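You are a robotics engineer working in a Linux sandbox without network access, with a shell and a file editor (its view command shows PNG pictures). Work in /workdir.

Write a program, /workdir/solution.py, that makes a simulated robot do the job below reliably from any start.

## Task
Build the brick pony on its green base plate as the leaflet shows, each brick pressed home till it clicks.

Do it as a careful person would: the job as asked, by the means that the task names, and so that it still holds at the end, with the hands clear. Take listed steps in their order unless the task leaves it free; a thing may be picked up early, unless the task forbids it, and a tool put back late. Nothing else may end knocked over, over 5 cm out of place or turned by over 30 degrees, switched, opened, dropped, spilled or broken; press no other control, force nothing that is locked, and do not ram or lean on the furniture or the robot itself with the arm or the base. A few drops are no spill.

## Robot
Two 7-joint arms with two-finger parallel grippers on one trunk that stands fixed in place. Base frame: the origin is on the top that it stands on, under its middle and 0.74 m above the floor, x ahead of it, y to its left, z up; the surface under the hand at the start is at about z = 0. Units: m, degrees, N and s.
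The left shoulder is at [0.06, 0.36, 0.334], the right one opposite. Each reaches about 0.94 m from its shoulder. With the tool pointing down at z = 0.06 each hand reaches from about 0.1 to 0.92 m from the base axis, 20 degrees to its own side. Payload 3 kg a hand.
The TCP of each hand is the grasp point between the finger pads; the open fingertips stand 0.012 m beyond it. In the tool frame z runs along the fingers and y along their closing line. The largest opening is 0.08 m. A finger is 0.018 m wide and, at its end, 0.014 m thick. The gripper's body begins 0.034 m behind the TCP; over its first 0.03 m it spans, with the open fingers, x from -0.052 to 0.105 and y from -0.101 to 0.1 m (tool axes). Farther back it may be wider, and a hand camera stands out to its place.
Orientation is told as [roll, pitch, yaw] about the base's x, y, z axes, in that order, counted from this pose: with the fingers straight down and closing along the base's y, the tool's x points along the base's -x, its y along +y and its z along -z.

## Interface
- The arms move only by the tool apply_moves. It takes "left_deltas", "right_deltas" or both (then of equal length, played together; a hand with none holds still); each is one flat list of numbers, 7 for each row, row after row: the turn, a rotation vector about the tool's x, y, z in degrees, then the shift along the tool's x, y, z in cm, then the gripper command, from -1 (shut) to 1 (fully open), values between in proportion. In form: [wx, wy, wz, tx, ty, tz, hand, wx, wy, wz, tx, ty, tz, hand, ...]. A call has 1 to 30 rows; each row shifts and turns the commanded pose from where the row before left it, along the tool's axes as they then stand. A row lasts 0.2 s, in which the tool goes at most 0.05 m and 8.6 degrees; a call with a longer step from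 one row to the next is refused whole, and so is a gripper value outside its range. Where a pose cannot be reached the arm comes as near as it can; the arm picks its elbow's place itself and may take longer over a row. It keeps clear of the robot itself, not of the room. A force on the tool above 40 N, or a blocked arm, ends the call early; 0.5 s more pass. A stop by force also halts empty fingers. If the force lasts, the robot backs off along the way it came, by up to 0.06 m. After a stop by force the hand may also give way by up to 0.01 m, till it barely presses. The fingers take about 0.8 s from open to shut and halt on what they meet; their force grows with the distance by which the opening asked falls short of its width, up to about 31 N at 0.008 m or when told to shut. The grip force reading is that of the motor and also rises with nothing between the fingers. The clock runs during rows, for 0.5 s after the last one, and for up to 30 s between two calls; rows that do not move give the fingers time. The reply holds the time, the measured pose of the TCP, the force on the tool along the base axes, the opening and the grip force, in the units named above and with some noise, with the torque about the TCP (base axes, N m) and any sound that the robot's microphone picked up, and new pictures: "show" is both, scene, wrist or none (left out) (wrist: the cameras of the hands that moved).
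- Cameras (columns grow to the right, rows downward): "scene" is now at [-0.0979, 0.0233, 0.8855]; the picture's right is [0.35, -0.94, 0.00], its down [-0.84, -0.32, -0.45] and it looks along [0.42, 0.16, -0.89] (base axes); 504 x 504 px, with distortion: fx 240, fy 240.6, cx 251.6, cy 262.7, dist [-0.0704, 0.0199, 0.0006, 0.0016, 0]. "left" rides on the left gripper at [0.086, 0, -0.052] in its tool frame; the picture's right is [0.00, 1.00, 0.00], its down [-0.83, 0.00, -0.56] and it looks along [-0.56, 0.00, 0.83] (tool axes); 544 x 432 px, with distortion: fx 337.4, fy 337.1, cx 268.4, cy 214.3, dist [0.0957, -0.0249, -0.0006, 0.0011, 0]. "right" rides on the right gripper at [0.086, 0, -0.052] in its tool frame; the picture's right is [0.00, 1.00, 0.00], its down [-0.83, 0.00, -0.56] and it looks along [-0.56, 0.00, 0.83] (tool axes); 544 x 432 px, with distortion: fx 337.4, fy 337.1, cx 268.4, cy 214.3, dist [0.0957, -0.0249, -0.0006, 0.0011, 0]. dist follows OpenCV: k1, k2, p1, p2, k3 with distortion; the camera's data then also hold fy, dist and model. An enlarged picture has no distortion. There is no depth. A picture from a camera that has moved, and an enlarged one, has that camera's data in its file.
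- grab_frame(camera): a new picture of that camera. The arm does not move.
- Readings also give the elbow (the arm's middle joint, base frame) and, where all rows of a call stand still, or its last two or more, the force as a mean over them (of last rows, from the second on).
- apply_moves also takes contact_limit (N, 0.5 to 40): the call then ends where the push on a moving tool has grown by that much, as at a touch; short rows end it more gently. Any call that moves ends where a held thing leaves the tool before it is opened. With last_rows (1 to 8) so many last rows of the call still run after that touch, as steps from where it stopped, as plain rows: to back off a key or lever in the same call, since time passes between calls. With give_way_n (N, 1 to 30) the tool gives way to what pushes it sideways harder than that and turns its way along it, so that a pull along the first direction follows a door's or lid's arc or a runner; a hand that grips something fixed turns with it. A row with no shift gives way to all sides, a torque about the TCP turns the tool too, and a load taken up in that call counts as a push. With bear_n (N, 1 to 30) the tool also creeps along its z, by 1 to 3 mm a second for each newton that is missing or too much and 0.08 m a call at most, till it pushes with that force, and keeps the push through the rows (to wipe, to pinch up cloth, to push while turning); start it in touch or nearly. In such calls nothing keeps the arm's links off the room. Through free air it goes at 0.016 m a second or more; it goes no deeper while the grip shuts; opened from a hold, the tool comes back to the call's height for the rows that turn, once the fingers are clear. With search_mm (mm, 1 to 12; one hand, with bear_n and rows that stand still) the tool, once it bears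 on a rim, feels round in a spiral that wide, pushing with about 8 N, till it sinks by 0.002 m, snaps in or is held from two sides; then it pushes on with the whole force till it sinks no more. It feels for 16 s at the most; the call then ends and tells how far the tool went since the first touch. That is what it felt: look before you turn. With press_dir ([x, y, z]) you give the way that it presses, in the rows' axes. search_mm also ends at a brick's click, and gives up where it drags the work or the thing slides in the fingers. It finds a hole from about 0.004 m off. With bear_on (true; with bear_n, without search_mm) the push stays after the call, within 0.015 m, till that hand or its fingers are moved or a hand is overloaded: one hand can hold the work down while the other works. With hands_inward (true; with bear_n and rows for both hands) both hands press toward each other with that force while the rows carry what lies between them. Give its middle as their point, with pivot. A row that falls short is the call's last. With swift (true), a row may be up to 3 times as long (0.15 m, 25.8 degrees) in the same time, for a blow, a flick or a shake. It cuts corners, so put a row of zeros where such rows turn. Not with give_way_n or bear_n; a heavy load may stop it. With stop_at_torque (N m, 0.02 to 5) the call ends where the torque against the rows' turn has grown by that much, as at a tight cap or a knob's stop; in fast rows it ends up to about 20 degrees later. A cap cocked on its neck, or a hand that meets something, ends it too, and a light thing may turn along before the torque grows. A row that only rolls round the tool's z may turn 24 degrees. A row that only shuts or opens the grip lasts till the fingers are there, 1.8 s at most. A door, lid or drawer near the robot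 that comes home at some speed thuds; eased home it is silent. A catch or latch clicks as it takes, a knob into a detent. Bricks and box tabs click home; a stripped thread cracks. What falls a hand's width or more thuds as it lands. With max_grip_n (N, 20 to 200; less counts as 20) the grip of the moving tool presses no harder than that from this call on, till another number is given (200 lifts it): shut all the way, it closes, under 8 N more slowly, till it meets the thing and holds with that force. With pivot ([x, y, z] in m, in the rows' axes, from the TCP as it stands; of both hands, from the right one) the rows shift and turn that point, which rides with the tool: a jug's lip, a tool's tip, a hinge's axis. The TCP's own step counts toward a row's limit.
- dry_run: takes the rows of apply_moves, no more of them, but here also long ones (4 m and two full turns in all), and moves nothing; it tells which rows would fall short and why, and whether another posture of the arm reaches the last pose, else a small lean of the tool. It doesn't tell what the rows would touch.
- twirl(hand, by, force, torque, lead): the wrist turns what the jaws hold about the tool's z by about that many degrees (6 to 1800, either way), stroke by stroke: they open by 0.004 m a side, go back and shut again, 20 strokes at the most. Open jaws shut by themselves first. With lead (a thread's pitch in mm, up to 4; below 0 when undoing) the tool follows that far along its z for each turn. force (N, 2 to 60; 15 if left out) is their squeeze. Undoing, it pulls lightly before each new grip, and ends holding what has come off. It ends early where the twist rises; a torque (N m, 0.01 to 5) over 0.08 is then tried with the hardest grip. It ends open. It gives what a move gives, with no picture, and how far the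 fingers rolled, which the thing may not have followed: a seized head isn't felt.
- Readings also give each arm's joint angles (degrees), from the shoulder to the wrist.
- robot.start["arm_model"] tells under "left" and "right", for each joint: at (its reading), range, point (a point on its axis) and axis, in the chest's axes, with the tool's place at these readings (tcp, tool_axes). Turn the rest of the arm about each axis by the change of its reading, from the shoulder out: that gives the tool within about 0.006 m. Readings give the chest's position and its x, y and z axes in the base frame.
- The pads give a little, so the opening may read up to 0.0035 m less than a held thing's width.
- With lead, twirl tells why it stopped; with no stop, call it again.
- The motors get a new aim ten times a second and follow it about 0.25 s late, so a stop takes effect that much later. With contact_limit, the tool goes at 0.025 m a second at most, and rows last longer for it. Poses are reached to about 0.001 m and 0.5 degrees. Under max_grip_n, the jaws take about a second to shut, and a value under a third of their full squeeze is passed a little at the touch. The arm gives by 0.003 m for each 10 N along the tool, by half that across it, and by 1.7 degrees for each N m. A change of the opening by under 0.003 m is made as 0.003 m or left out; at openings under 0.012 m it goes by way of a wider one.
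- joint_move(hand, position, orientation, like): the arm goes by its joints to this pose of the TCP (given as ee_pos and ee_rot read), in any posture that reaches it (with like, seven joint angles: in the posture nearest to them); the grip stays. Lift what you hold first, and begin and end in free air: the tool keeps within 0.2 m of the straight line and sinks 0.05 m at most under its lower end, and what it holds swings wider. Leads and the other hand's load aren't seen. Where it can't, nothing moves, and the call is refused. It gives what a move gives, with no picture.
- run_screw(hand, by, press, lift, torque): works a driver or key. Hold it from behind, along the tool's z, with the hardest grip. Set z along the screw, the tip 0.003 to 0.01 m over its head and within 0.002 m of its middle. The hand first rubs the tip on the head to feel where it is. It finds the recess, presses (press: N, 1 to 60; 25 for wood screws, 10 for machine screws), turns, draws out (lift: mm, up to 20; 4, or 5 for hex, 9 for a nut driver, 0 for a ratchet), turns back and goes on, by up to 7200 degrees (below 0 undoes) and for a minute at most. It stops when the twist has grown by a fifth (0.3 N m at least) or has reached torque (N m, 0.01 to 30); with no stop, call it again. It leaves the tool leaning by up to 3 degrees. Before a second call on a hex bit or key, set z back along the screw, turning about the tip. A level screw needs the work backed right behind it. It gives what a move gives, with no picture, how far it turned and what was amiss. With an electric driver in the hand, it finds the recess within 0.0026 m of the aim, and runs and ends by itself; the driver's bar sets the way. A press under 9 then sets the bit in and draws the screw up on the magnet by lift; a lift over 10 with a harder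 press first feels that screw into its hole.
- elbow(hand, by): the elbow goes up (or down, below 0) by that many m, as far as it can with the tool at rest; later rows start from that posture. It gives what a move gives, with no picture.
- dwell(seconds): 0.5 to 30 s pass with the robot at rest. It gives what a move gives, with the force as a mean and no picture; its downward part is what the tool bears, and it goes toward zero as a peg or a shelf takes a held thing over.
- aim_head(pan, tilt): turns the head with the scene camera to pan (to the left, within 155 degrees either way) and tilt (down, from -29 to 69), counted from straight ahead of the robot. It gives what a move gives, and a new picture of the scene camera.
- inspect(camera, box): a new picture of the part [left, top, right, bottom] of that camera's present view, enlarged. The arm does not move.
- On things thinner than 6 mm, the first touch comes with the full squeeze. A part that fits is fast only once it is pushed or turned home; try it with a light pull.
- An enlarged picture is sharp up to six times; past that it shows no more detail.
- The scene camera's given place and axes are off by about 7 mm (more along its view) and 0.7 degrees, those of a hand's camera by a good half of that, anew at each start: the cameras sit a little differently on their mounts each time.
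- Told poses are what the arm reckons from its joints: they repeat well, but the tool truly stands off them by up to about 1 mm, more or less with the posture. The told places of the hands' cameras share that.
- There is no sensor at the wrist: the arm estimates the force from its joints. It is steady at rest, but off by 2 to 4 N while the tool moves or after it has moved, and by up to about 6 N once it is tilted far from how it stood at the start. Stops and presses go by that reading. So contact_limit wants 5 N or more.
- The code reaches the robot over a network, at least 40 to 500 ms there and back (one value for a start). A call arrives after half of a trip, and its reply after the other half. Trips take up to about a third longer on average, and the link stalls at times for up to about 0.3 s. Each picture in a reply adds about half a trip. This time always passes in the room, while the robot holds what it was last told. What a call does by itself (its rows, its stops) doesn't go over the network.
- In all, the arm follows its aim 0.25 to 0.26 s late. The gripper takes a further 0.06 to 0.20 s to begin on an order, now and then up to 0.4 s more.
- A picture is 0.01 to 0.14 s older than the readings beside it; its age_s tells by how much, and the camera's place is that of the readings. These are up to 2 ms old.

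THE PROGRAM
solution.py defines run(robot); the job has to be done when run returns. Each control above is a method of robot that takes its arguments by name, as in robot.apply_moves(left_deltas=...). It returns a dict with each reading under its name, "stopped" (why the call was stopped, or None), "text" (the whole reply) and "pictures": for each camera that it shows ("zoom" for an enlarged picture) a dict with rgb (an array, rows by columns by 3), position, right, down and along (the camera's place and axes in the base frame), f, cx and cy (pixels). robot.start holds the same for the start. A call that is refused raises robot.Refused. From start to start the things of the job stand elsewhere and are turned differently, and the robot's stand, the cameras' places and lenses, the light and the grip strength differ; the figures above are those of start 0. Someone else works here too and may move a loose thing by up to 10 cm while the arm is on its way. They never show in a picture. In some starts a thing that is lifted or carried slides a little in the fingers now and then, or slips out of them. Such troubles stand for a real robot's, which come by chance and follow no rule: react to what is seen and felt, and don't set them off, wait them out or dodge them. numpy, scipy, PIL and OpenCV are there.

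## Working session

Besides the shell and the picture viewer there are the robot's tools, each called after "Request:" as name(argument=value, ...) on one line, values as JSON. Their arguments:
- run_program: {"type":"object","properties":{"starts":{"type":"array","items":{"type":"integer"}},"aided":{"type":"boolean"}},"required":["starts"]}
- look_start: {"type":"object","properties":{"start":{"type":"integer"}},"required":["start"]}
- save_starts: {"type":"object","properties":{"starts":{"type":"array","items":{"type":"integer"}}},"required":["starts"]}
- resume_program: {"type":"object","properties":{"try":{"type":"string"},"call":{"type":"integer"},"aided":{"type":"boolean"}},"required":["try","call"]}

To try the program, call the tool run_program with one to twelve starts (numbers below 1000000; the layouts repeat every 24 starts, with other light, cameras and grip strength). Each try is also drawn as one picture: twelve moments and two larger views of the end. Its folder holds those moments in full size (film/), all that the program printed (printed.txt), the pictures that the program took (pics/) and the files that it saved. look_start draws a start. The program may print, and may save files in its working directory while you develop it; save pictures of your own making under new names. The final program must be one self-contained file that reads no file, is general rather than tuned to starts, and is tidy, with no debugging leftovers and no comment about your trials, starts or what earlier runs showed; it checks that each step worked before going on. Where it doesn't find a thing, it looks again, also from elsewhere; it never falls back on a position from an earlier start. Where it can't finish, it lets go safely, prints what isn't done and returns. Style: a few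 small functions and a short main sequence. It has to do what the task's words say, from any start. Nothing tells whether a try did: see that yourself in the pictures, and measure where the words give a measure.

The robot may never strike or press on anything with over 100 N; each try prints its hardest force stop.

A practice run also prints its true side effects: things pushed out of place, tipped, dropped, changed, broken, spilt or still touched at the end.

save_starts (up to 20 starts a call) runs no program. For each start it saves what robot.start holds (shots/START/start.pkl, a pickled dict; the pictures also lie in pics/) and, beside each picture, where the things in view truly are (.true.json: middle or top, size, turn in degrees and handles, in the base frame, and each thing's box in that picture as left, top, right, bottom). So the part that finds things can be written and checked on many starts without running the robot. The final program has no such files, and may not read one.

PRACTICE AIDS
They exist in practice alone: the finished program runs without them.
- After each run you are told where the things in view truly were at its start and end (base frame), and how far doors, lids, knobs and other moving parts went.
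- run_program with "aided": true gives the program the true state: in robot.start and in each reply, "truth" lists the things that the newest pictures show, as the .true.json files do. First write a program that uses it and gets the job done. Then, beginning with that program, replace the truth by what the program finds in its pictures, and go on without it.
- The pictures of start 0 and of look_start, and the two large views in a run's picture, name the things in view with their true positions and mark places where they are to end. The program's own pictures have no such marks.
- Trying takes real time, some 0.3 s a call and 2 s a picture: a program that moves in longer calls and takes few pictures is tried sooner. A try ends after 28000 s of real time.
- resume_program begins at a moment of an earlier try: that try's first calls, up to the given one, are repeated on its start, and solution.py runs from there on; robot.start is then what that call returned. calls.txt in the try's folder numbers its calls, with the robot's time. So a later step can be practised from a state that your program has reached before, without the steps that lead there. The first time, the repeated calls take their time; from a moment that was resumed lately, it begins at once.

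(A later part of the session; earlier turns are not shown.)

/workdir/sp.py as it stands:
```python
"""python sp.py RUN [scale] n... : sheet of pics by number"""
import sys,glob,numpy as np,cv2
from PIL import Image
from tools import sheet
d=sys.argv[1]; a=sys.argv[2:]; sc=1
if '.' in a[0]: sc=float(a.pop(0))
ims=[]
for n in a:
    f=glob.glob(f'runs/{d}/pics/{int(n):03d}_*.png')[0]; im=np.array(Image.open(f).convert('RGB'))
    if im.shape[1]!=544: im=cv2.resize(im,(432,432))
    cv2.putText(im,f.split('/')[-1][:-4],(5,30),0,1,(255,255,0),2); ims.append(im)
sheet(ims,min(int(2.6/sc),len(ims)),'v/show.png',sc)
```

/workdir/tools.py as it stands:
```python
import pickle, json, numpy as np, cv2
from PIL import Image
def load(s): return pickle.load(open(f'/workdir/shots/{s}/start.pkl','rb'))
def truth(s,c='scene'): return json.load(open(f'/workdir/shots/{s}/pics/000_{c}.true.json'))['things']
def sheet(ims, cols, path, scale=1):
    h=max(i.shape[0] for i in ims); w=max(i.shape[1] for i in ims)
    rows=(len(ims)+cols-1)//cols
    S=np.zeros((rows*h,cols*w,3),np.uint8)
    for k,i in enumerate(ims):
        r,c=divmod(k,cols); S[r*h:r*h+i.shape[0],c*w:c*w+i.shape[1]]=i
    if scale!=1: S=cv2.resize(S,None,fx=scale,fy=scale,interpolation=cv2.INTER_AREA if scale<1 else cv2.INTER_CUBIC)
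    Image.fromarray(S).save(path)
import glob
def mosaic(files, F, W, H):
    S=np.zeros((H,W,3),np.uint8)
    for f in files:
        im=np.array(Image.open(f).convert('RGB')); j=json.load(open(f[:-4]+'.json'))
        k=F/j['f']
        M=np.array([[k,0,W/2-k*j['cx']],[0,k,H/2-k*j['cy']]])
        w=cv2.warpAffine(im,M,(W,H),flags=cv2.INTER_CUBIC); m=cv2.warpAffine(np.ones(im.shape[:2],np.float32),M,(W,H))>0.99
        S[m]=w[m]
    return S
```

View /workdir/runs/044_start121/film.png

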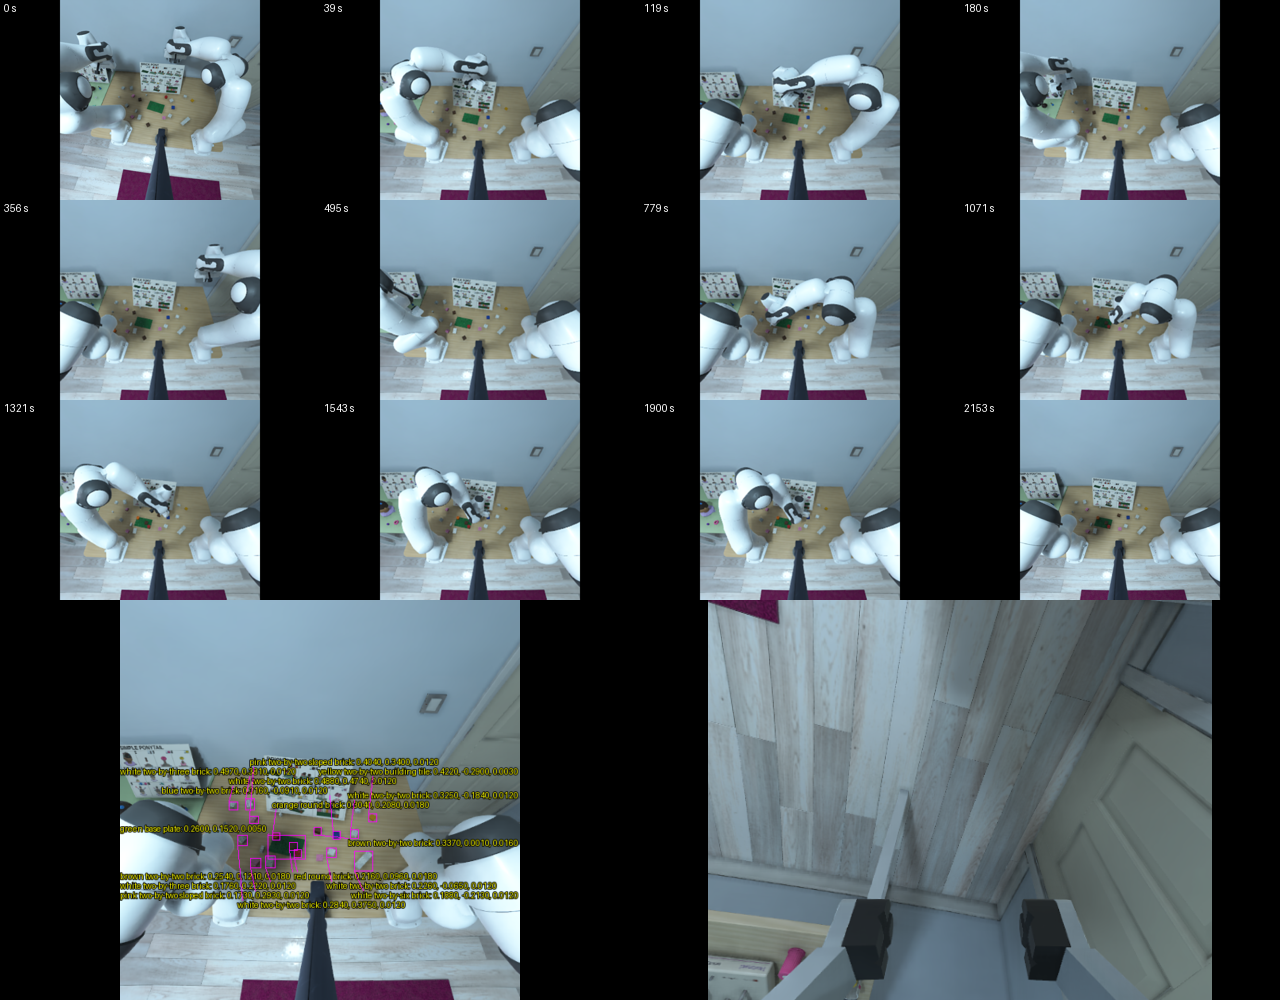

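```bash
cd /workdir && cat p_task.py
```

```text
# ---------------------------------------------------------------- taking and setting down

# Hold is the pose of the hand from the piece; held is the pose of the piece in the hand, once the jaws have squared it.
Take = namedtuple("Take", "cost arm piece pose hold held joints opening")
# How far a hand may lean, and how far it then grips towards a piece's end.
GRIPS = [(0, 0), (15, 0), (28, 0), (38, 0), (-28, 0), (-28, -0.5), *itertools.product((46, 51, 56), (0, 0.5, 1))]


def grip_height(shape):
    return 0.018 if SHAPES[shape].height == BRICK else 0.0126


def lowest(lean):
    """How far a leaning hand reaches below its grasp point."""
    return -apply(pose(pitch=lean), [(-0.009, 0, -0.012), (0.009, 0, -0.012), (0.053, 0, 0.045), (-0.11, 0, 0.054)])[:, 2].min()


def holds(step):
    """The poses of the hand, from the piece, in which its fingers find room where the piece goes."""
    yaws = {"peg": (90, 270), "round": range(0, 360, 30)}.get(step.shape, (0, 180))
    return np.array([pose((step.hold, 0, grip_height(step.shape)), yaw) for yaw in yaws])


def width(shape, hold):
    return np.ptp(apply(inv(hold), MODELS[shape].points)[:, 1])


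def penalty(bench, arm, hand):
    """The cost of a pose of the hand that has led to trouble before, or that has the wrist behind the robot's post."""
    behind = 30 * max(0, -backed(hand, 0.2)[0, 3]) + 10 * (backed(hand, 0.2)[0, 3] < 0 > arm.sign * hand[1, 3])
    return behind + 10 * sum(other is arm and abs(hand - tried).max() < 0.03 for other, tried in bench.failed)


def direct_takes(bench, step, piece, things):
    """The ways to take a piece so that the same grip can press it into its place."""
    takes, opening = [], width(step.shape, holds(step)[0]) + 0.012
    for arm in bench.arms if piece.rest == 0 else ():
        puts = bench.plate @ step.slot @ holds(step)
        put, put_joints = bench.reach(arm, puts, back=(0.035, 0))
        ways = [(T, i) for T in alike(piece) for i in np.flatnonzero(put > 0)]
        if ways:
            hands = np.array([T @ holds(step)[i] for T, i in ways])
            for (T, i), hand, slack, joints in zip(ways, hands, *bench.reach(arm, hands, things, opening)):
                if slack > 0.003 and not penalty(bench, arm, hand):
                    cost = norm(joints - put_joints[i]) + 0.5 * norm(joints - arm.joints) + 2 * arm.parked
                    cost += penalty(bench, arm, puts[i]) - 400 * min(slack, put[i], 0.01)
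                    takes.append(Take(cost, arm, piece, T, holds(step)[i], inv(holds(step)[i]), joints, opening))
    return takes


def uprightness(shape, T):
    """1 for a piece that stands. The longest one cannot be gripped by its ends, and gets off its side only by way of an end."""
    return round(T[2, 2] - 0.6 * abs(T[2, 1]) * (shape == "2x6"), 1)


def release(piece):
    """The pose of the hand in which to let go of a held piece over the origin: one that has tumbled is tipped towards upright."""
    rest = RESTS[piece.shape][piece.rest].pose
    up = (rest @ inv(piece.pose))[2]
    now, turn = np.degrees(np.arctan2(-up[0], up[2])), 78 if abs(uprightness(piece.shape, rest)) < 0.5 else 90
    leans = [now] + [lean for lean in (now + turn, now - turn) if -35 < lean < 64]
    lean = max(leans, key=lambda lean: uprightness(piece.shape, pose(pitch=lean) @ piece.pose))
    points = apply(pose(pitch=lean) @ piece.pose, MODELS[piece.shape].points)
    return pose(np.r_[-points.mean(0)[:2], max(lowest(lean), -points[:, 2].min())], 0, lean)


def loose_holds(piece):
    """The ways to grip a piece at all (leaning, askew or by its end), each as cost, hold and held."""
    shape, (rest, model, _) = SHAPES[piece.shape], RESTS[piece.shape][piece.rest]
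    top, slope = model.points[:, 2].max(), shape.form == "slope" and piece.rest == 0
    for (lean, end), yaw in itertools.product(GRIPS, range(0, 360, 15)):
        period = 180 if slope else 90
        askew = 0 if shape.form == "round" and piece.rest < 2 else (yaw + period / 2) % period - period / 2
        height = max(lowest(lean) + 0.0006, top - 0.012 if piece.rest else grip_height(piece.shape))
        if abs(askew) <= 30 and (height < 0.016 or top > 0.012):
            along = end * (0.015 if np.ptp(apply(pose(yaw=askew - yaw), model.points)[:, 0]) > 0.028 else 0.004)
            hold, square = (inv(rest) @ pose((-0.004 * slope, 0, height), turn) @ pose((along, 0, 0), 0, lean)
                            for turn in (yaw, yaw - askew))
            left = release(replace(piece, pose=inv(square))) @ inv(square)
            if room(placed(hold[None], HAND), [solid(piece.shape, np.eye(4))])[0] > 0.001:
                fall = apply(left, MODELS[piece.shape].points)[:, 2].min()
                cost = abs(lean) / 15 + abs(askew) / 10 + abs(end) + 200 * fall - 12 * uprightness(piece.shape, left)
                yield cost, hold, inv(square)


def loose_takes(bench, piece, things):
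    takes, ways = [], defaultdict(list)
    for cost, hold, held in loose_holds(piece):
        ways[round(width(piece.shape, hold) + 0.014, 2)].append((cost, hold, held))
    for (opening, some), arm in itertools.product(ways.items(), bench.arms):
        hands = np.array([piece.pose @ hold for _, hold, _ in some])
        for (cost, hold, held), hand, slack, joints in zip(some, hands, *bench.reach(arm, hands, things, opening)):
            if slack > 0 and opening <= 0.08:
                cost += penalty(bench, arm, hand) - 400 * min(slack, 0.01) + 6 * (slack < 0.002)
                takes.append(Take(cost, arm, piece, piece.pose, hold, held, joints, opening))
    return takes


def best(takes):
    return min(takes, key=lambda take: take.cost)


def colour_of(view, piece):
    """The colour of a piece, among those that its shape comes in. Glare can make any of them look white."""
    seen = colour_map(view)[outline(view, piece.shape, piece.pose) & ~blind_parts(view)]
    shares = {colour: np.mean(seen == colour) / (4 if colour == "white" else 1) for colour in KINDS if piece.shape in KINDS[colour]}
    log("colours", {k: round(float(v), 2) for k, v in shares.items()})
    return max(shares, key=lambda colour: shares[colour] + 0.03 * (colour == piece.colour))


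def approach(bench, take):
    log("pick", take.piece.colour, take.piece.shape, take.piece.rest, take.arm.side, mm(take.pose @ take.hold), "hold", mm(take.hold))
    bench.failed.append((take.arm, take.pose @ take.hold))
    take.arm.opening = take.opening
    bench.travel(take.arm, backed(take.pose @ take.hold), take.joints)


def seize(bench, take):
    """Come down on a piece, the last bit gently, then grip it and lift it."""
    arm, hand = take.arm, take.piece.pose @ take.hold
    arm.move(*(backed(hand, distance) for distance in (0.03, 0.004, 0.002, 0)), contact_limit=12)
    arm.grip(0)
    log("grip", arm.gap, mm(inv(hand) @ arm.pose), arm.force)
    bench.loose = [other for other in bench.loose if other is not take.piece]
    if not 0.003 < arm.gap < take.opening - 0.005:
        raise Trouble(f"the fingers missed the {take.piece.colour} piece")
    arm.load = replace(take.piece, pose=pose((inv(arm.pose) @ hand)[:3, 3] * [1, 0, 1]) @ take.held)
    bench.failed.pop()
    bench.doubted.clear()
    arm.move(backed(arm.pose), stride=0.02)


def pick(bench, take):
    approach(bench, take)
    piece, view = take.piece, take.arm.look()
    if not sight_piece(view, piece, take.pose, 0.48 if piece.rest else 0.58):
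        bench.loose.remove(piece)
        bench.doubted.append(piece)
        raise Trouble(f"the {piece.colour} piece is not where it was")
    colour, piece.colour = piece.colour, colour_of(view, piece)
    if colour != piece.colour or not take.arm.can_follow([piece.pose @ take.hold]):
        raise Trouble(f"the {piece.colour} piece has to be taken another way")
    seize(bench, take)


def free_spots(bench, things):
    """Places on the table, the roomiest first."""
    spots = np.array([(x, y, 0.01) for x in np.arange(0.18, 0.47, 0.02) for y in np.arange(-0.34, 0.35, 0.02)])
    free = room(np.c_[spots, np.zeros(len(spots))][:, None], things + bench.upright + FIXTURES)
    order = np.argsort(0.1 * norm(spots - [0.33, 0, 0], axis=1) - np.minimum(free, 0.07))
    return spots[order[free[order] > 0.035]] * [1, 1, 0]


def parking_for(bench, arm, piece, things):
    """Where the hand can put down a held piece, if possible so that it can go straight to its place from there."""
    step = next(step for step in STEPS[len(bench.done):] + STEPS if kind(step) == kind(piece))
    spots = free_spots(bench, things)
    for some, margin in ((spots[:120:2], 0.006), (spots, 0.002)):
        hands = np.array([pose(spot, arm.bearing(spot) + turn) for spot in some for turn in (0, 35, -35, 70, -70)]) @ release(piece)
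        slack, joints = bench.reach(arm, hands, things, width(piece.shape, inv(piece.pose)) + 0.016)
        good = [i for i in np.flatnonzero(slack > margin) if not penalty(bench, arm, hands[i])
                and room(corners(piece.shape, hands[i] @ piece.pose)[None], things)[0] > 0.012 + margin]
        if good:
            handy = (i for i in good[:60] if direct_takes(bench, step, replace(piece, pose=hands[i] @ piece.pose), things))
            i = next(handy, good[0])
            return hands[i], joints[i]
    raise Trouble("there is no room to set a piece down")


def set_down(bench, arm, avoid=()):
    piece = arm.load
    hand, joints = parking_for(bench, arm, piece, bench.things(steps=STEPS) + list(avoid))
    log("set down", mm(hand), "piece", mm(hand @ piece.pose))
    bench.failed.append((arm, hand))
    bench.travel(arm, backed(hand), joints)
    arm.send(arm.rows([backed(hand, distance) for distance in np.linspace(0.012, 0, 7)]) + [STILL], contact_limit=12)
    short = norm((arm.pose - hand)[:3, 3])
    if short > 0.025:
        raise Trouble("the piece did not come down on the table")
    bench.failed.pop()
    arm.load = None
    arm.grip(arm.gap + 0.012)
    arm.move(backed(arm.pose), stride=0.02)
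    if piece.score and not piece.rest and short < 0.004:
        return bench.loose.append(replace(piece, pose=level(hand @ piece.pose)))
    find_strays(bench, hand[:3, 3])
    if kind(piece) in missing(bench):
        raise Trouble(f"the {piece.colour} piece is not where it was set down")


def relay(bench, pieces, avoid=()):
    """Bring one of these pieces to a spot where it can be taken properly, or move a neighbour or the plate out of its way."""
    near = sorted(bench.loose, key=lambda other: norm((other.pose - pieces[0].pose)[:3, 3]))
    for group in (pieces, near[1:2], near[2:3]):
        takes = [take for piece in group for take in loose_takes(bench, piece, bench.things(piece))]
        if takes:
            take = best(takes)
            pick(bench, take)
            return set_down(bench, take.arm, avoid)
        if not loose_takes(bench, pieces[0], bench.things()[len(bench.loose):]):
            break
    if avoid or norm((pieces[0].pose - bench.plate)[:3, 3]) > 0.2:
        raise Trouble(f"the {pieces[0].colour} piece is out of reach")
    move_plate(bench, pieces[:1])


def stray_takes(bench, colour, shape, points):
    """The ways to grip a piece of which only the room that it takes up is known, with nothing else between the fingers."""
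    things, middle = bench.things(), np.median(points[:, 2])
    ways = [(lean, rise, along) for lean in (0, 15, -15, 28, -28, 38, 46) for along in (0, 0.007, -0.007)
            for rise in (-0.002, 0, 0.002, 0.004, 0.008, 0.012) if middle + rise > lowest(lean) and lean * along >= 0]
    for yaw, arm in itertools.product(range(0, 360, 15), bench.arms if ways else ()):
        low, high = np.percentile(apply(pose(yaw=-yaw), points), (2, 98), 0)
        piece = Found(colour, shape, pose(yaw=yaw) @ pose(np.r_[(low + high)[:2] / 2, low[2]]), 0)
        grips = np.array([pose((along, 0, middle - low[2] + rise), 0, lean) for lean, rise, along in ways])
        for opening in high[1] - low[1] + np.array([0.02, 0.012]):
            slack, joints = bench.reach(arm, piece.pose @ grips, things, opening)
            slack = np.minimum(slack, room(placed(piece.pose @ grips, fingers(0)), things))
            for (lean, rise, along), hold, spare, posture in zip(ways, grips, slack, joints):
                if spare > 0 and opening <= 0.08:
                    cost = 600 * (high[1] - low[1] + rise + abs(along)) - 200 * (opening + min(spare, 0.004)) + abs(lean) / 15
                    cost += penalty(bench, arm, piece.pose @ hold)
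                    yield Take(cost, arm, piece, piece.pose, hold, inv(hold), posture, opening)


def fish_out(bench, centre):
    """Find a missing piece that lies askew or on top of something near that point, and put it on the table."""
    views = list(looks_round(bench, centre, 0.17 + bench.height())) if missing(bench) else []
    for colour, shape in missing(bench) if len(views) > 1 else ():
        points = stray_points(bench, views, colour, centre)
        takes = list(stray_takes(bench, colour, shape, points)) if len(points) > 50 else []
        log("fish", colour, shape, len(views), len(points), len(points) and np.percentile(points, (2, 98), 0).ravel() * 1000, len(takes))
        if takes:
            take = best(takes)
            approach(bench, take)
            take.arm.look()  #DBG
            seize(bench, take)
            take.arm.look()  #DBG
            return set_down(bench, take.arm)


# ---------------------------------------------------------------- making room

def workable(bench, plate):
    """For each arm and each step still to do, whether that arm can press the piece home with the plate there."""
    puts = [plate @ step.slot @ holds(step) for step in STEPS[len(bench.done):]]
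    firsts = np.cumsum([0] + [len(each) for each in puts[:-1]])
    return np.array([np.maximum.reduceat(bench.reach(arm, np.concatenate(puts), back=(0.035, 0))[0], firsts) > 0.005
                     for arm in bench.arms])


def pushes(bench):
    """The ways in which shut fingers can press on the bare plate, each as (cost, arm, pose)."""
    spots = ((0, 0), (-0.03, 0), (0.03, 0), (0, -0.04), (0, 0.04), (-0.072, -0.032), (0.072, 0.032))
    ways = list(itertools.product((0, 15, 28, 38, 46), range(0, 360, 15), spots))
    hands = np.array([bench.plate @ pose((*spot, FLAT + STUD_H + lowest(lean) + 0.002), yaw, lean) for lean, yaw, spot in ways])
    pony = bench.things()[len(bench.loose) + 1:]
    return [(lean / 15 + 30 * norm(spot) + penalty(bench, arm, hand) - 400 * min(slack, 0.01), arm, hand) for arm in bench.arms
            for (lean, _, spot), hand, slack in zip(ways, hands, bench.reach(arm, hands, pony, 0)[0]) if slack > 0.003]


def slides(bench, ways, shift, things):
    """Of these pushes, those that can go on sideways by that much, each with its posture."""
    for arm, some in itertools.groupby(ways, key=lambda way: way[1]):
        costs, _, hands = map(np.array, zip(*some))
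        slack, joints = bench.reach(arm, hands, things, 0)
        for part in (0.2, 0.4, 0.6, 0.8, 1):
< truncated lines 270-316 >
...for p in shut_in])
        if gaps.min() > min(0.01, gaps[0] - 0.002) and all(norm((piece.pose - path[-1])[:3, 3]) > 0.21 for piece in shut_in):
            lane = [solid("base", T) for T in path[1:]]
            yield shift, lane, [piece for piece in bench.loose
                                if piece not in shut_in and room(corners(piece.shape, piece.pose)[None], lane)[0] < 0.012]


def move_plate(bench, shut_in=()):
    """Clear a lane, and once it is clear, slide the plate along it to where the arms can work on it."""
    ways = pushes(bench)
    for shift, lane, blocking in sorted(lanes(bench, shut_in), key=lambda each: len(each[2]) + 10 * norm(each[0])):
        if workable(bench, pose(shift) @ bench.plate).all(1).sum() >= (1 if shut_in else 2):
            staying = [solid(piece.shape, piece.pose) for piece in bench.loose if piece not in blocking]
            some = list(slides(bench, ways, shift, staying))
            if some and blocking:
                log("lane", shift, [(p.colour, p.shape) for p in blocking])
                return relay(bench, blocking, lane)
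            if some:
                return slide_plate(bench, *min(some, key=lambda way: way[0])[1:], shift)
    raise Trouble("the plate cannot be moved to a better place")


def place_plate(bench):
    """Move the plate if it lies where some piece cannot be pressed home. True once it lies well."""
    return workable(bench, bench.plate).any(0).all() or move_plate(bench)


def clear_round_plate(bench):
    """Move a piece that the growing pony would shut in. True once there is none."""
    for piece in bench.loose:
        before = max((i for i, step in enumerate(STEPS) if kind(step) == kind(piece)), default=0)
        if before and norm((piece.pose - bench.plate)[:3, 3]) < 0.2:
            later = bench.things(piece, STEPS[:before])
            if not direct_takes(bench, STEPS[before], piece, later) and not loose_takes(bench, piece, later):
                if loose_takes(bench, piece, bench.things(piece)):
                    return relay(bench, [piece])
    return True


# ---------------------------------------------------------------- building

IN_HAND = np.array([1, 1, 1, 0.005, 0.005, 0.03])
SWUNG = np.array([1, 1, 1, 0.005, 0.1, 0.03])
ON_PONY = np.array([1, 1, 1e-4, 0.002, 0.002, 0.003])
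# Where to aim, in turn, from the measured seat (hand axes). Blur makes a held piece look a little too near to the camera.
AIMS = 0.0003 * np.array([(1, 0, 0), (1, 0, 0), (3, 0, 0), (-1, 0, 0), (1, 2, 0), (1, -2, 0), (4, 0, 0), (-2, 0, 0)])
# A piece that stops higher than this over its seat rides on top of the studs.
RIDING = 0.00355


def sight_held(bench, arm, view):
    """Measure the held piece, which may have slid or swung in the fingers."""
    model, turns, pony = MODELS[arm.load.shape], (0,) if arm.load.shape == "peg" else range(-4, 5, 2), bench.things()[-3:]
    slid, swung = ([arm.pose @ pose((0, 0, -0.002 * down), 0, swing) @ arm.load.pose
                    for swing in swings for down in (0, 1, -1, 2, 3, 4)] for swings in ((0,), (5, -5, 12, -12)))
    T, shown = track(view, model, slid, 0.003, turns, IN_HAND, pony)
    if shown < 0.66:
        slack = SWUNG if abs(arm.load.pose[0, 0]) > 0.7 else SWUNG[[0, 1, 2, 4, 3, 5]]
        other, better = track(view, model, swung, 0.004, turns, slack, pony)
        log("swung?", other is not None and mm(inv(arm.pose) @ other @ inv(arm.load.pose)), "%.2f %.2f" % (better, shown))
        T, shown = (other, better) if better > shown + 0.1 else (T, shown)
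    log("held", T is not None and mm(inv(arm.pose) @ T @ inv(arm.load.pose)), "%.2f" % shown)
    if shown < (0.4 if arm.load.shape == "peg" else 0.5):
        raise Trouble("the piece has slid too far in the fingers")
    arm.load.pose = inv(arm.pose) @ T


def has_slid(bench, arm, view):
    T = arm.pose @ arm.load.pose
    return (support(view, visible(view, MODELS[arm.load.shape], T, bench.things()[-3:]), T) - 0.35).sum() < 0


def sight_seat(bench, arm, view, step, lifts=(0,)):
    """The pose that the held piece is to take, from the bricks round its place."""
    held = MODELS[arm.load.shape].solids @ inv(arm.pose @ arm.load.pose)
    plate, near = sight_plate(bench, view, lifts, held), moved(bench.pony(), inv(step.slot))
    seat, close = track(view, part_of(near, norm(near.points, axis=1) < 0.045), [plate @ step.slot], 0.003, (0,), ON_PONY, held)
    log("near", seat is not None and mm(inv(plate @ step.slot) @ seat)[[0, 1, 5]], "%.2f" % close)
    bench.plate = level(plate)
    return seat if close > 0.5 else plate @ step.slot


def line_up(arm, goal):
    """Bring the held piece as near to a pose as the arm's finest steps allow."""
    for tries_left in (3, 2, 1, 0):
        piece = arm.pose @ arm.load.pose
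        miss, turn = (goal - piece)[:3, 3], yaw_of(inv(piece) @ goal) * (arm.load.shape != "peg")
        if not tries_left or abs(miss).max() < 0.0006 and abs(turn) < 0.35:
            log("  miss", 3 - tries_left, miss * 1000, "%.2f" % turn, mm(inv(goal) @ piece)[3:5], arm.force)
            return
        arm.shift(miss.round(3), round(2 * turn) / 2)


def press(bench, arm, seat, limit, share=1):
    """Set the held piece on its studs and push, easing off sideways, till it clicks. Gives how high it then stands.
    The push ends at the limit, or at that share of it while the piece rides on top of the studs."""
    line_up(arm, raised(seat, STUD_H + 0.002))
    push, at_rest = np.array([0, 0, -0.004]), arm.force
    for _ in range(16):
        stopped = arm.shift(push.round(3))["stopped"]
        height, force = (inv(seat) @ arm.pose @ arm.load.pose)[2, 3], arm.force - at_rest
        allowed = share * limit if height > RIDING else limit + 4 * (height < 0.0018)
        spare = min(allowed - force[2], 34 - arm.force[2])
        log("  push", mm(inv(seat) @ arm.pose @ arm.load.pose), force)
        if stopped or spare < 0 or height < -0.003 or bench.unclicked() < 0 and height < 0.0015:
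            break
        askew = force[2] > 6 and norm(force[:2]) > 2.7
        push = 0.001 * np.r_[force[:2] / norm(force[:2]) if askew else (0, 0), -2 if spare > 8 else -1]
    return height


def ease(arm):
    """Take the push off, as far as the arm has given under it."""
    arm.shift(np.array([0, 0, max(0, arm.force[2] - 3) * 0.0003]))


def aside(step):
    """A small shift of a step's piece, away from the piece before it."""
    towards = inv(step.slot) @ STEPS[STEPS.index(step) - 1].slot
    return pose(-0.002 * np.sign(towards[:3, 3].round(3)) * [1, 1, 0] * (abs(towards[2, 3]) < 0.001))


def lift_off(bench, arm, step, seat, height):
    """Raise a piece that has stopped at that height without a click. Gives a new view and the seat as it shows there,
    or no seat if the piece sticks to the pony."""
    ease(arm)
    if abs(height - STUD_H) < (0.0018 if step.shape == "peg" else 0.0012):
        sight = (arm.camera - arm.load.pose)[:3, 3]
        arm.load.pose = pose(sight * (STUD_H - height) / sight[2]) @ arm.load.pose
    arm.move(raised(seat, STUD_H + 0.003) @ inv(arm.load.pose))
    view = arm.look()
    try:
        seen = sight_seat(bench, arm, view, step, (0, 0.003, 0.006))
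    except Trouble:
        if height > RIDING:
            raise
        return view, None
    rise = seen[2, 3] - seat[2, 3]
    return view, raised(seen, -rise) if rise < 0.002 else None


def seat_piece(bench, arm, step):
    """Try round the step's place, a little harder each time, till the held piece has clicked or sticks there."""
    view, clicks = arm.look(), bench.sounds["click"]
    seat = sight_seat(bench, arm, view, step)
    for attempt, aim in enumerate(AIMS):
        if has_slid(bench, arm, view):
            sight_held(bench, arm, view)
        height = press(bench, arm, pose(arm.pose[:3, :3] @ aim) @ seat, step.force * 1.04 ** attempt, min(1, 0.45 + 0.15 * attempt))
        if height < 0.0015 and bench.sounds["click"] > clicks:
            return
        view, seen = lift_off(bench, arm, step, seat, height)
        if seen is None:
            return press(bench, arm, seat, step.force + 8)
        if bench.unclicked() > bench.silent:
            raise Trouble("a joint has popped")
        seat = seen
    raise Trouble("the piece did not click")


def mount(bench, arm, step):
    """Bring the held piece over its place, measure both, press it home and let go."""
    bench.failed.append((arm, bench.plate @ step.slot @ inv(arm.load.pose)))
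    bench.travel(arm, raised(bench.plate @ step.slot @ aside(step), 0.032) @ inv(arm.load.pose))
    view = arm.look()
    sight_held(bench, arm, view)
    seat = sight_seat(bench, arm, view, step)
    arm.move(*(raised(seat @ aside(step), height) @ inv(arm.load.pose) for height in (0.028, STUD_H + 0.003)), contact_limit=10)
    seat_piece(bench, arm, step)
    bench.failed.pop()
    bench.done.append(step)
    arm.load = None
    ease(arm)
    log("seen", bench.unclicked(), arm.force)
    arm.grip(arm.gap + 0.01)
    arm.move(raised(arm.pose, 0.04), stride=0.02)


def build(bench, step):
    """Fetch a step's piece and press it home, or bring it nearer for another grip. True once it is on and all is tight."""
    mend(bench)
    if step in bench.done:
        return True
    log("=== step", len(bench.done), step.colour, step.shape)
    pieces = [piece for piece in bench.loose if kind(piece) == kind(step)]
    if not pieces:
        raise Trouble(f"no {step.colour} {step.shape} is to be seen")
    note_leaflet(bench, scene_picture(bench), bench.leaflet)
    pieces = sorted(pieces, key=lambda piece: piece.score)[surplus(bench)[kind(step)]:]
    pieces = [piece for piece in pieces if piece.score > 0.4 * pieces[-1].score]
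    takes = [take for piece in pieces for take in direct_takes(bench, step, piece, bench.things(piece))]
    if not takes:
        return relay(bench, pieces)
    take = best(takes)
    pick(bench, take)
    mount(bench, take.arm, step)


def press_again(bench, step):
    """Press with shut fingers on whatever stands over a step's piece, giving way sideways, till something clicks."""
    spot, turns = step.slot @ pose((step.hold, 0, 0)), list(itertools.product(range(0, 360, 30), (0, -12, 12, -24, 24, 38)))
    points = apply(inv(spot), bench.pony().points)
    top = points[(abs(points[:, :2]) < (0.007, 0.014)).all(1), 2].max() + 0.005
    hands = np.array([bench.plate @ spot @ pose((0, 0, top + lowest(lean)), yaw, lean) for yaw, lean in turns])
    spare = room(placed(hands, HAND), bench.things())
    costs = [abs(lean) / 12 + (yaw % 180 > 0) for yaw, lean in turns] - 300 * np.minimum(spare, 0.016)
    ways = [(costs[i] + 2 * arm.parked + penalty(bench, arm, hands[i]) - 1000 * min(slack, 0.004), arm, hands[i], joints)
            for arm in bench.arms for i, (slack, joints) in enumerate(zip(*bench.reach(arm, hands, bench.things(), 0, (0.03, 0))))
            if slack > 0 and spare[i] > 0.008]
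    log("again", step.colour, step.shape, mm(step.slot)[:3], len(ways), bench.unclicked())
    if ways:
        _, arm, hand, joints = min(ways, key=lambda way: way[0])
        arm.opening = 0
        bench.travel(arm, backed(hand, 0.03), joints)
        touch_down(arm, hand)
        for share in (0.5, 0.75, 1):
            stopped = bear(arm, [STILL] * 12, share * min(step.force, 26), give_way_n=1)["stopped"]
            log("borne", mm(inv(hand) @ arm.pose), arm.force, bench.unclicked())
            if stopped or bench.unclicked() <= bench.silent:
                break
        arm.shift(np.array([0, 0, 0.015]))
        arm.move(raised(hand, 0.035))


def mend(bench):
    """If a joint has popped or not clicked, press on the pony till it does: on the nearer leg, the top pieces, the other leg."""
    top = [step for step in bench.done[::-1] if step.slot[2, 3] == bench.height()]
    legs = sorted(LEGS, key=lambda leg: norm((leg.slot - top[0].slot)[:2, 3])) if bench.height() > 2 * BRICK else []
    for step in legs[:1] + top + legs[1:]:
        if bench.unclicked() > bench.silent:
            press_again(bench, step)
    bench.silent = max(0, bench.unclicked())


def check_pony(bench):
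    if bench.unclicked() > 0:
        print("Perhaps not done: a joint was pressed again but was not heard to click")
    if not any(note_plate(bench, view) for view in itertools.islice(close_looks(bench, bench.plate[:3, 3], 0.26), 2)):
        print("Not done: the pony does not look as the leaflet shows it")
    return True


def back_off(bench):
    """Take the working hand clear and put down what it still holds. Gives where it was."""
    arm = min(bench.arms, key=lambda arm: arm.parked)
    near = arm.pose[:3, 3]
    arm.send([STILL] * 3)
    if not arm.load:
        arm.grip(arm.gap + 0.012)
    arm.send(arm.rows([backed(arm.pose, 0.04 * (near[2] < 0.22))], 0.02) + [STILL])
    arm.look()  #DBG
    if arm.load and not bench.plate_known:
        find_plate(bench, near, [arm])
    if arm.load:
        set_down(bench, arm)
    return near


def recover(bench):
    """Back off and find what has gone missing: near the hand, on the plate, or anywhere on the table."""
    near = back_off(bench) * [1, 1, 0]
    if bench.plate is not None:
        find_strays(bench, near)
        find_plate(bench, near, bench.arms)
        try:
            fish_out(bench, near if len(bench.doubted) > 1 else bench.plate[:3, 3])
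        except Trouble as error:  #DBG
            log("FISH TROUBLE", error)  #DBG
            back_off(bench)  #DBG
        except Trouble:
            back_off(bench)
        find_pieces(bench, far_looks(bench, near, bench.arms))
        fish_out(bench, near)


def persist(bench, job, *arguments):
    """Go on with a job till it is done, recovering from what goes wrong on the way."""
    trouble, troubles = None, 0
    for _ in range(30):
        try:
            if trouble:
                recover(bench)
            if job(bench, *arguments):
                return
            trouble = None
        except (Trouble, bench.robot.Refused) as error:
            log("TROUBLE", error)
            trouble, troubles = error, troubles + (2 if missing(bench) else 1)
            if troubles >= 18:
                raise
    raise Trouble("the pieces could not be brought into a good position")


def run(robot):
    bench = Bench(robot)
    BENCH.append(bench)  #DBG
    try:
        persist(bench, survey)
        persist(bench, place_plate)
        persist(bench, clear_round_plate)
        for step in STEPS:
            persist(bench, build, step)
        persist(bench, check_pony)
    except (Trouble, robot.Refused) as trouble:
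        print(f"Not done: the last {len(STEPS) - len(bench.done)} pieces, because {trouble}")
    for arm in bench.arms:
        with contextlib.suppress(Trouble, robot.Refused):
            if arm.load:
                set_down(bench, arm)
            if not arm.parked:
                bench.park(arm)
    print("done", len(bench.done), bench.unclicked(), "." * 2350)  #DBG
```

```bash
cd /workdir && ls runs/044_start121/pics/*.png | sed 's/.*\///; s/.png//' | tr '\n' ' '; echo; sed -n 1,3p runs/044_start121/calls.txt | cut -c1-200; python sp.py 044_start121 0.43 $(ls runs/044_start121/pics/*.png | sed 's/.*\///' | grep -v -e scene -e zoom | cut -c1-3 | tail -36)
```

```text
000_left 000_right 000_scene 009_scene 010_zoom 014_left 017_left 021_left 024_left 028_left 038_right 041_right 045_right 049_right 052_right 058_right 062_right 066_right 070_right 073_right 082_left 086_left 089_left 093_left 099_left 1000_left 1003_left 1004_zoom 1007_left 1019_left 1022_left 1023_zoom 1027_left 1039_left 1042_left 110_zoom 123_right 134_right 135_zoom 147_left 159_zoom 169_right 179_right 181_right 192_zoom 202_left 215_zoom 225_right 238_right 241_right 245_right 248_right 251_right 254_right 257_right 262_right 266_right 280_right 283_right 284_zoom 288_right 295_right 297_right 309_zoom 312_right 325_right 328_right 331_right 334_right 335_zoom 339_right 349_zoom 352_right 366_right 369_right 372_right 375_right 378_right 381_right 385_right 388_right 392_right 414_left 417_left 418_zoom 429_right 438_right 440_right 450_zoom 455_right 469_right 472_right 473_zoom 482_left 495_left 498_left 499_zoom 502_left 514_left 517_left 518_zoom 521_left 534_left 537_left 538_zoom 541_left 553_left 556_left 557_zoom 561_left 573_left 576_left 577_zoom 580_left 592_left 595_left 596_zoom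 600_left 612_left 615_left 616_zoom 619_left 631_left 634_left 635_zoom 639_left 651_left 654_left 655_zoom 658_left 670_left 673_left 674_zoom 678_left 690_left 693_left 694_zoom 697_left 709_left 712_left 713_zoom 716_left 729_left 732_left 733_zoom 736_left 748_left 751_left 752_zoom 755_left 768_left 771_left 772_zoom 775_left 787_left 790_left 791_zoom 794_left 806_left 809_left 810_zoom 814_left 826_left 829_left 830_zoom 833_left 845_left 848_left 849_zoom 852_left 865_left 868_left 869_zoom 872_left 884_left 887_left 888_zoom 891_left 903_left 906_left 907_zoom 910_left 923_left 926_left 927_zoom 930_left 942_left 945_left 946_zoom 949_left 961_left 964_left 965_zoom 969_left 981_left 984_left 985_zoom 988_left 
1 0.2 s dry_run
2 5.0 s apply_moves
3 5.2 s dry_run
```

View /workdir/v/show.png

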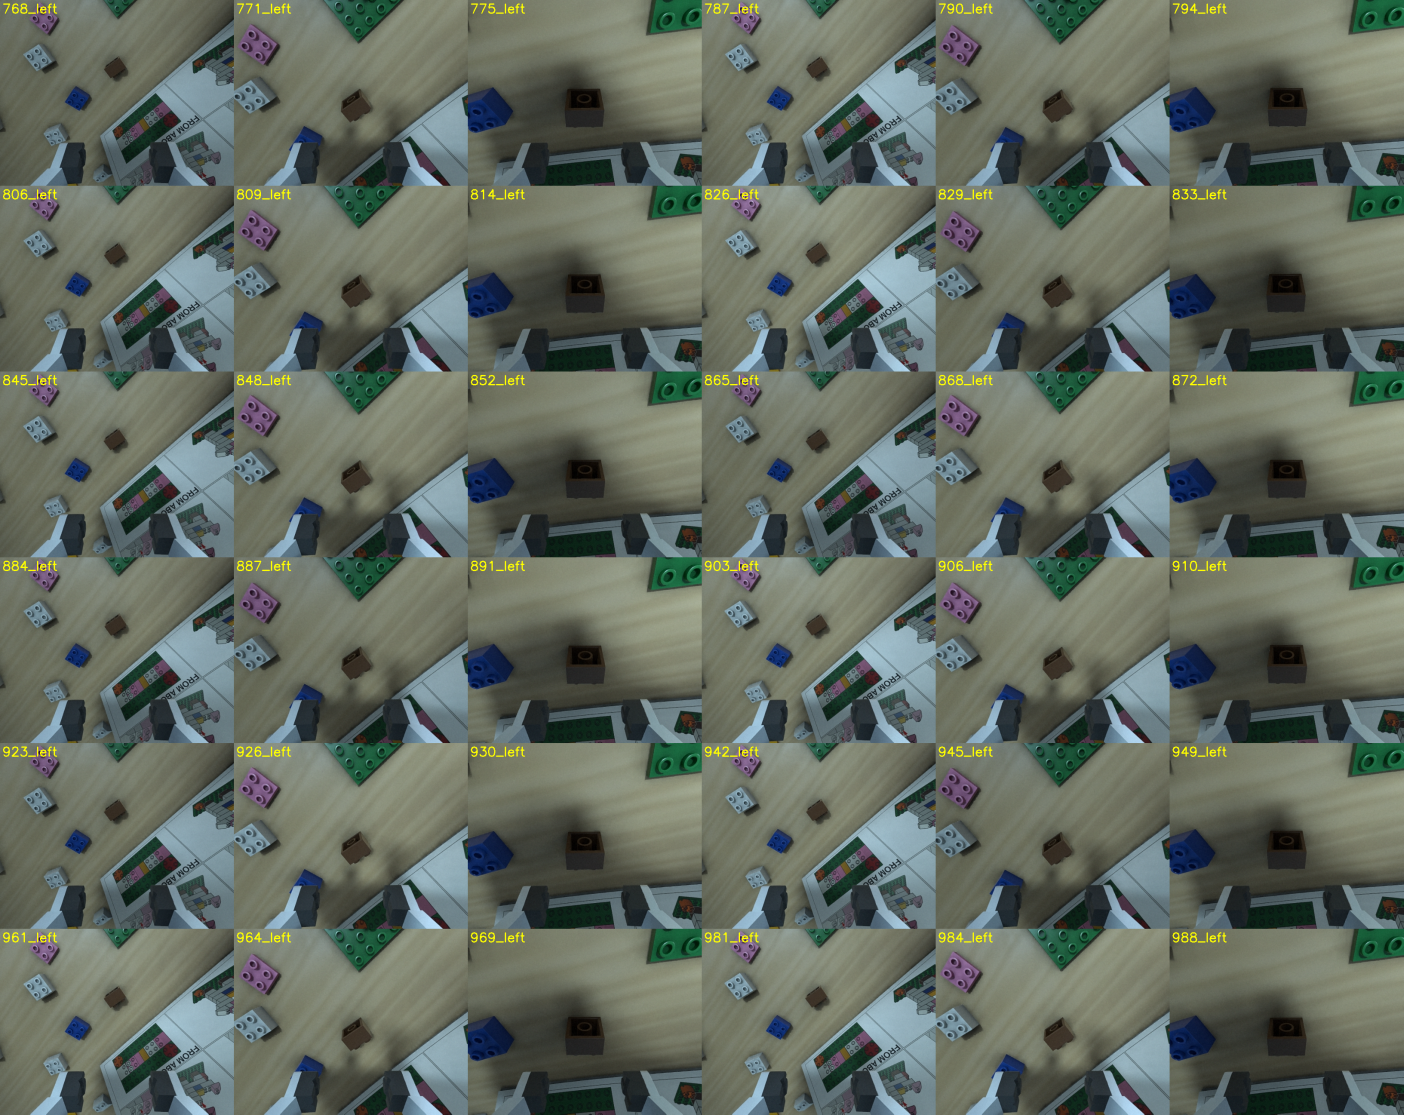

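```bash
cd /workdir && cat p_look.py
```

```text
# ---------------------------------------------------------------- looking

# Where each hand looks from: bearing, distance from its shoulder and lean, for the left arm.
OUTLOOKS = ((80, 0.31, 38), (32, 0.38, 36), (-8, 0.32, 40), (-36, 0.49, 34), (-66, 0.34, 38))


def within_reach(bench, arm, hands):
    """Of these poses, those that the open hand can take, each as (arm, pose, posture)."""
    slack, joints = bench.reach(arm, np.array(hands), bench.things(), 0.08, (0,))
    return [(arm, hand, posture) for hand, posture, spare in zip(hands, joints, slack) if spare > 0.004]


def outlooks(bench, arm, attempt):
    """Poses from which a hand's camera sees its half of the table; each attempt has others."""
    turn, back = ((0, 0), (-18, 0.03), (16, -0.02), (-8, -0.04), (7, 0.06))[attempt]
    foot = arm.chain.points[0] * [1, 1, 0]
    hands = [pose(foot, arm.sign * (bearing + turn)) @ pose((distance - back, 0, 0.27), 0, lean + 100 * back)
             for bearing, distance, lean in OUTLOOKS]
    return within_reach(bench, arm, hands)


def looks(bench, outlooks):
    """The views from these outlooks, one after the other, but for those that the arm does not get to."""
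    for arm, hand, joints in outlooks:
        with contextlib.suppress(Trouble):
            bench.travel(arm, hand, joints)
            yield arm.look()


def close_looks(bench, point, distance, arms=None):
    for arm in sorted(arms or bench.arms, key=lambda arm: arm.parked):
        hands = [pose(point, arm.bearing(point) + turn, lean) @ pose((-0.025, 0, distance))
                 for lean in (15, 30, 45, 0) for turn in (0, 60, -60)]
        yield from looks(bench, within_reach(bench, arm, hands)[:2])


def looks_round(bench, point, distance):
    for turn in range(0, 360, 60):
        hands = [pose(point, turn, lean) @ pose((-0.025, 0, distance)) for lean in (-18, -6, 6, 20)]
        arms = sorted(bench.arms, key=lambda arm: arm.parked)
        yield from looks(bench, [outlook for arm in arms for outlook in within_reach(bench, arm, hands)][:1])


def far_looks(bench, near, arms, first=0):
    """Views of the whole table, over and over from other places, beginning near that point."""
    for attempt in range(first, 5):
        ahead = [outlook for arm in arms for outlook in outlooks(bench, arm, attempt)]
        yield from looks(bench, sorted(ahead, key=lambda outlook: (outlook[0].parked, norm(outlook[1][:2, 3] - near[:2]))))


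def overlap(a, b):
    return min(room(corners(one.shape, one.pose)[None], [solid(two.shape, two.pose)])[0] for one, two in ((a, b), (b, a))) < -0.002


def merged(pieces):
    """Of sightings that cover each other, the best."""
    kept = []
    for piece in sorted(pieces, key=lambda piece: -piece.score):
        if not any(overlap(piece, other) for other in kept):
            kept.append(piece)
    return kept


def alike(piece):
    """The poses that a piece cannot be told from."""
    return [piece.pose @ pose(yaw=turn) for turn in range(0, 360, 30 if piece.shape == "peg" else symmetry(SHAPES[piece.shape]))]


def level(T):
    return pose(T[:3, 3] * [1, 1, 0], yaw_of(T))


def calibrate(arm, views):
    """Find how the hand's camera sits on its mount from where it shows the finger pads, and put the views right."""
    guesses, fits = [pose((0, 0, 0.002 * z)) for z in (0, 1, -1, 2, -2, 3, -3, 4, -4)], []
    for view in views:
        in_hand = copy.copy(view)
        in_hand.camera, in_hand.blockers = arm.camera, []
        fits.append(track(in_hand, pads_model(arm.gap), guesses, 0.012, slack=np.repeat([1, 0.002], 3)))
    log("pads", arm.side, [(mm(T), round(float(shown), 2)) for T, shown in fits if T is not None])
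    fits = [twist(T) for T, shown in fits if shown > 0.6]
    if not fits:
        raise Trouble(f"the {arm.side} camera does not show its fingers")
    told, arm.camera = arm.camera, inv(nudge(np.median(fits, 0))) @ arm.camera
    for view in views:
        view.camera = view.camera @ inv(told) @ arm.camera


def kind(piece):
    return piece.colour, piece.shape


def missing(bench):
    """The kinds of the pieces still to be built in whose place is not known."""
    return Counter(map(kind, STEPS[len(bench.done):])) - Counter(map(kind, bench.loose))


def surplus(bench):
    return Counter(map(kind, bench.loose)) - Counter(map(kind, STEPS[len(bench.done):]))


def note_plate(bench, view):
    """Take the plate's pose from a view, if it shows; of its two ways round, the one that the pony has."""
    for ways in plate_guesses(view):
        if bench.plate is not None:
            ways.sort(key=lambda T: abs(yaw_of(inv(bench.plate) @ T)))
        same, flipped = (track(view, bench.pony(), [T], 0.026, range(-8, 9, 2), NEARLY_FLAT) for T in ways)
        T, shown = flipped if flipped[1] > same[1] + 0.04 and bench.done else same
        log("plate seen", T is not None and mm(T), same[1], flipped[1])
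        if shown > 0.45:
            bench.plate, bench.plate_known = level(T), True
            return True


def sight_plate(bench, view, lifts=(0,), blockers=()):
    """The exact pose of the plate with what is built on it, which should show about where it was."""
    guesses = [raised(bench.plate, lift) for lift in lifts]
    plate, shown = track(view, bench.pony(), guesses, 0.005, (-1, 0, 1), NEARLY_FLAT, blockers)
    log("plate", plate is not None and mm(inv(bench.plate) @ plate), "%.2f" % shown)
    bench.plate_known = shown > 0.55
    if not bench.plate_known:
        raise Trouble("the plate is not where it was")
    return plate


def backdrop(bench, view):
    """The pixels that may show a leaflet or the wall."""
    return covered(view, [planes - [0, 0, 0, 0.008] for planes in bench.upright])


def credible(bench, piece):
    """Not so a sighting inside the robot's own parts, nor one that has proved wrong twice, as that of a tilted piece does."""
    wrong = sum(other.colour == piece.colour and overlap(piece, other) for other in bench.doubted)
    return wrong < 2 and room(corners(piece.shape, piece.pose)[None], FIXTURES)[0] > -0.012


def note(bench, view):
    """Take what a view shows into what is known. Gives the pieces that are new."""
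    if not bench.plate_known:
        note_plate(bench, view)
    view.blockers += bench.things()[len(bench.loose):]
    seen = [piece for piece in detect(view, bench.upset, backdrop(bench, view)) if credible(bench, piece)]
    known, bench.loose = bench.loose, merged(bench.loose + seen)
    return [piece for piece in bench.loose if not any(overlap(piece, other) for other in known)]


def sight_piece(view, piece, T, least):
    """Whether that share of a loose piece's edges shows near the pose T. If so, the piece takes its pose from them."""
    rest, model, yaws = RESTS[piece.shape][piece.rest]
    seen, shown = track(view, model, [T @ inv(rest)], 0.012, range(-9, 10, 3) if len(yaws) > 1 else (0,))
    log("piece", seen is not None and mm(rest @ inv(T) @ seen), "%.2f" % shown)
    if shown > least:
        piece.pose = seen @ rest
        return True


def confirm(bench, piece):
    """Replace a sighting by what shows in its place from near by. Where glare hides its colour, its edges will do."""
    for view in itertools.islice(close_looks(bench, piece.pose[:3, 3], 0.1), 2):
        bench.loose = [other for other in bench.loose if not overlap(piece, other)]
        note(bench, view)
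        bench.loose = [other for other in bench.loose if other.score > 5 or other.rest or not overlap(piece, other)]
        if any(overlap(piece, other) for other in bench.loose):
            return
        if kind(piece) in missing(bench) and sight_piece(view, piece, piece.pose, 0.68):
            return bench.loose.append(piece)


def find_pieces(bench, views):
    """Have a close look at the kinds that seem too many; then go through these views till no piece is missing."""
    for piece in sorted(bench.loose, key=lambda piece: piece.score):
        if piece in bench.loose and kind(piece) in surplus(bench):
            log("surplus", kind(piece), mm(piece.pose), int(piece.score))
            confirm(bench, piece)
    for view in views if missing(bench) else ():
        log("missing", dict(missing(bench)))
        for piece in note(bench, view):
            log("  found", piece.colour, piece.shape, piece.rest, mm(piece.pose), int(piece.score))
            confirm(bench, piece)
            log("  confirmed", [(p.colour, p.shape, p.rest, int(p.score)) for p in bench.loose if overlap(p, piece)])
        if not missing(bench):
            return


def find_strays(bench, near):
    """Look round that point for pieces that have fallen or been moved."""
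    bench.upset |= set(missing(bench))
    find_pieces(bench, itertools.islice(close_looks(bench, near * [1, 1, 0], 0.2), 2))


def colour_votes(bench, view, colour):
    """For each pixel: 1 where that colour shows and nothing known explains it, -3 where the bare plate or table shows."""
    colours, plate = colour_map(view), outline(view, "base", bench.plate)
    known = backdrop(bench, view) | covered(view, view.blockers + FIXTURES)
    known |= np.any([outline(view, *part) for part in bench.parts() if part[0] != "base"], 0)
    bare = ndimage.binary_erosion((colours == "green") | (colours == "wood") & ~plate)
    return ((colours == colour) & ~ndimage.binary_dilation(known, iterations=3)) - 3.0 * bare


def stray_points(bench, views, colour, centre):
    """The points of the biggest lump round a centre that shows in that colour from several sides and is no known piece."""
    grid = centre + np.moveaxis(np.mgrid[-0.14:0.14:0.003, -0.14:0.14:0.003, 0.002:bench.height() + 0.06:0.003], 0, -1)
    votes = np.array([ndimage.map_coordinates(colour_votes(bench, view, colour), view.project(grid).T[::-1], order=0).T
                      for view in views])
    likely, total = (votes > 0).sum(0) > 1, np.zeros(grid.shape[:3])
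    likely[likely] = room(np.insert(grid[likely], 3, 0, 1)[:, None], bench.upright + FIXTURES) > 0.015
    for view, vote in zip(views, votes):
        total[likely] += vote[likely] * in_sight(grid[likely], view.camera[:3, 3], view.blockers + bench.things())
    lumps, _ = ndimage.label(total >= 2)
    return grid[lumps == 1 + np.bincount(lumps.ravel(), total.ravel() ** 3, 2)[1:].argmax()]


def find_plate(bench, near, arms):
    """Look for the plate where it was, and else all over the table; take its exact pose from near by."""
    def shows(views):
        return any(note_plate(bench, view) for view in views)

    distance = 0.11 + bench.height()
    if bench.plate is None or not shows(close_looks(bench, bench.plate[:3, 3], distance, arms)):
        if not (bench.plate_known or shows(far_looks(bench, near, arms))):
            raise Trouble("the base plate is nowhere to be seen")
        shows(close_looks(bench, bench.plate[:3, 3], distance, arms))


def scene_picture(bench):
    picture, = bench.arms[0].listen(bench.robot.inspect(camera="scene", box=[100, 110, 404, 414]))["pictures"].values()
    keep(picture)  #DBG
    return picture


def note_leaflet(bench, picture, known=None):
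    unprinted = dict(picture, rgb=cv2.morphologyEx(picture["rgb"], cv2.MORPH_CLOSE, np.ones((5, 5))))
    bench.leaflet = find_leaflet(View(unprinted, bench.scene_error @ camera_of(picture), faintest=0.04), known)
    if bench.leaflet is not known: log("LEAFLET", mm(bench.leaflet))


def calibrate_scene(bench, picture, middle):
    """Find how the scene camera truly stands from where it shows the pieces round that middle."""
    spread = joined([moved(MODELS[shape], inv(middle) @ T) for shape, T in bench.parts()])
    guesses = [raised(middle, height) for height in (0, -0.012, 0.012, -0.024, 0.024)]
    slack = np.array([1, 1, 0.02, 0.02, 0.02, 1])
    seen, _ = track(View(picture, camera_of(picture)), spread, guesses, 0.032, np.arange(-1.5, 2, 0.5), slack)
    if seen is not None:
        bench.scene_error = middle @ inv(seen)


def survey(bench):
    """Find the leaflet, the plate and the loose pieces, and how the three cameras truly sit."""
    for arm in bench.arms:
        bench.park(arm)
    bench.robot.aim_head(pan=0, tilt=58)
    picture, middle = scene_picture(bench), pose((0.3, 0, 0))
    note_leaflet(bench, picture)
    for arm in bench.arms:
        views = list(looks(bench, outlooks(bench, arm, 0)))
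        calibrate(arm, views)
        for view in views:
            note(bench, view)
    find_plate(bench, middle[:3, 3], bench.arms)
    find_pieces(bench, far_looks(bench, middle[:3, 3], bench.arms, 1))
    log("loose", len(bench.loose), [(p.colour, p.shape, int(p.score)) for p in bench.loose])
    calibrate_scene(bench, picture, middle)
    note_leaflet(bench, picture)
    return True
```

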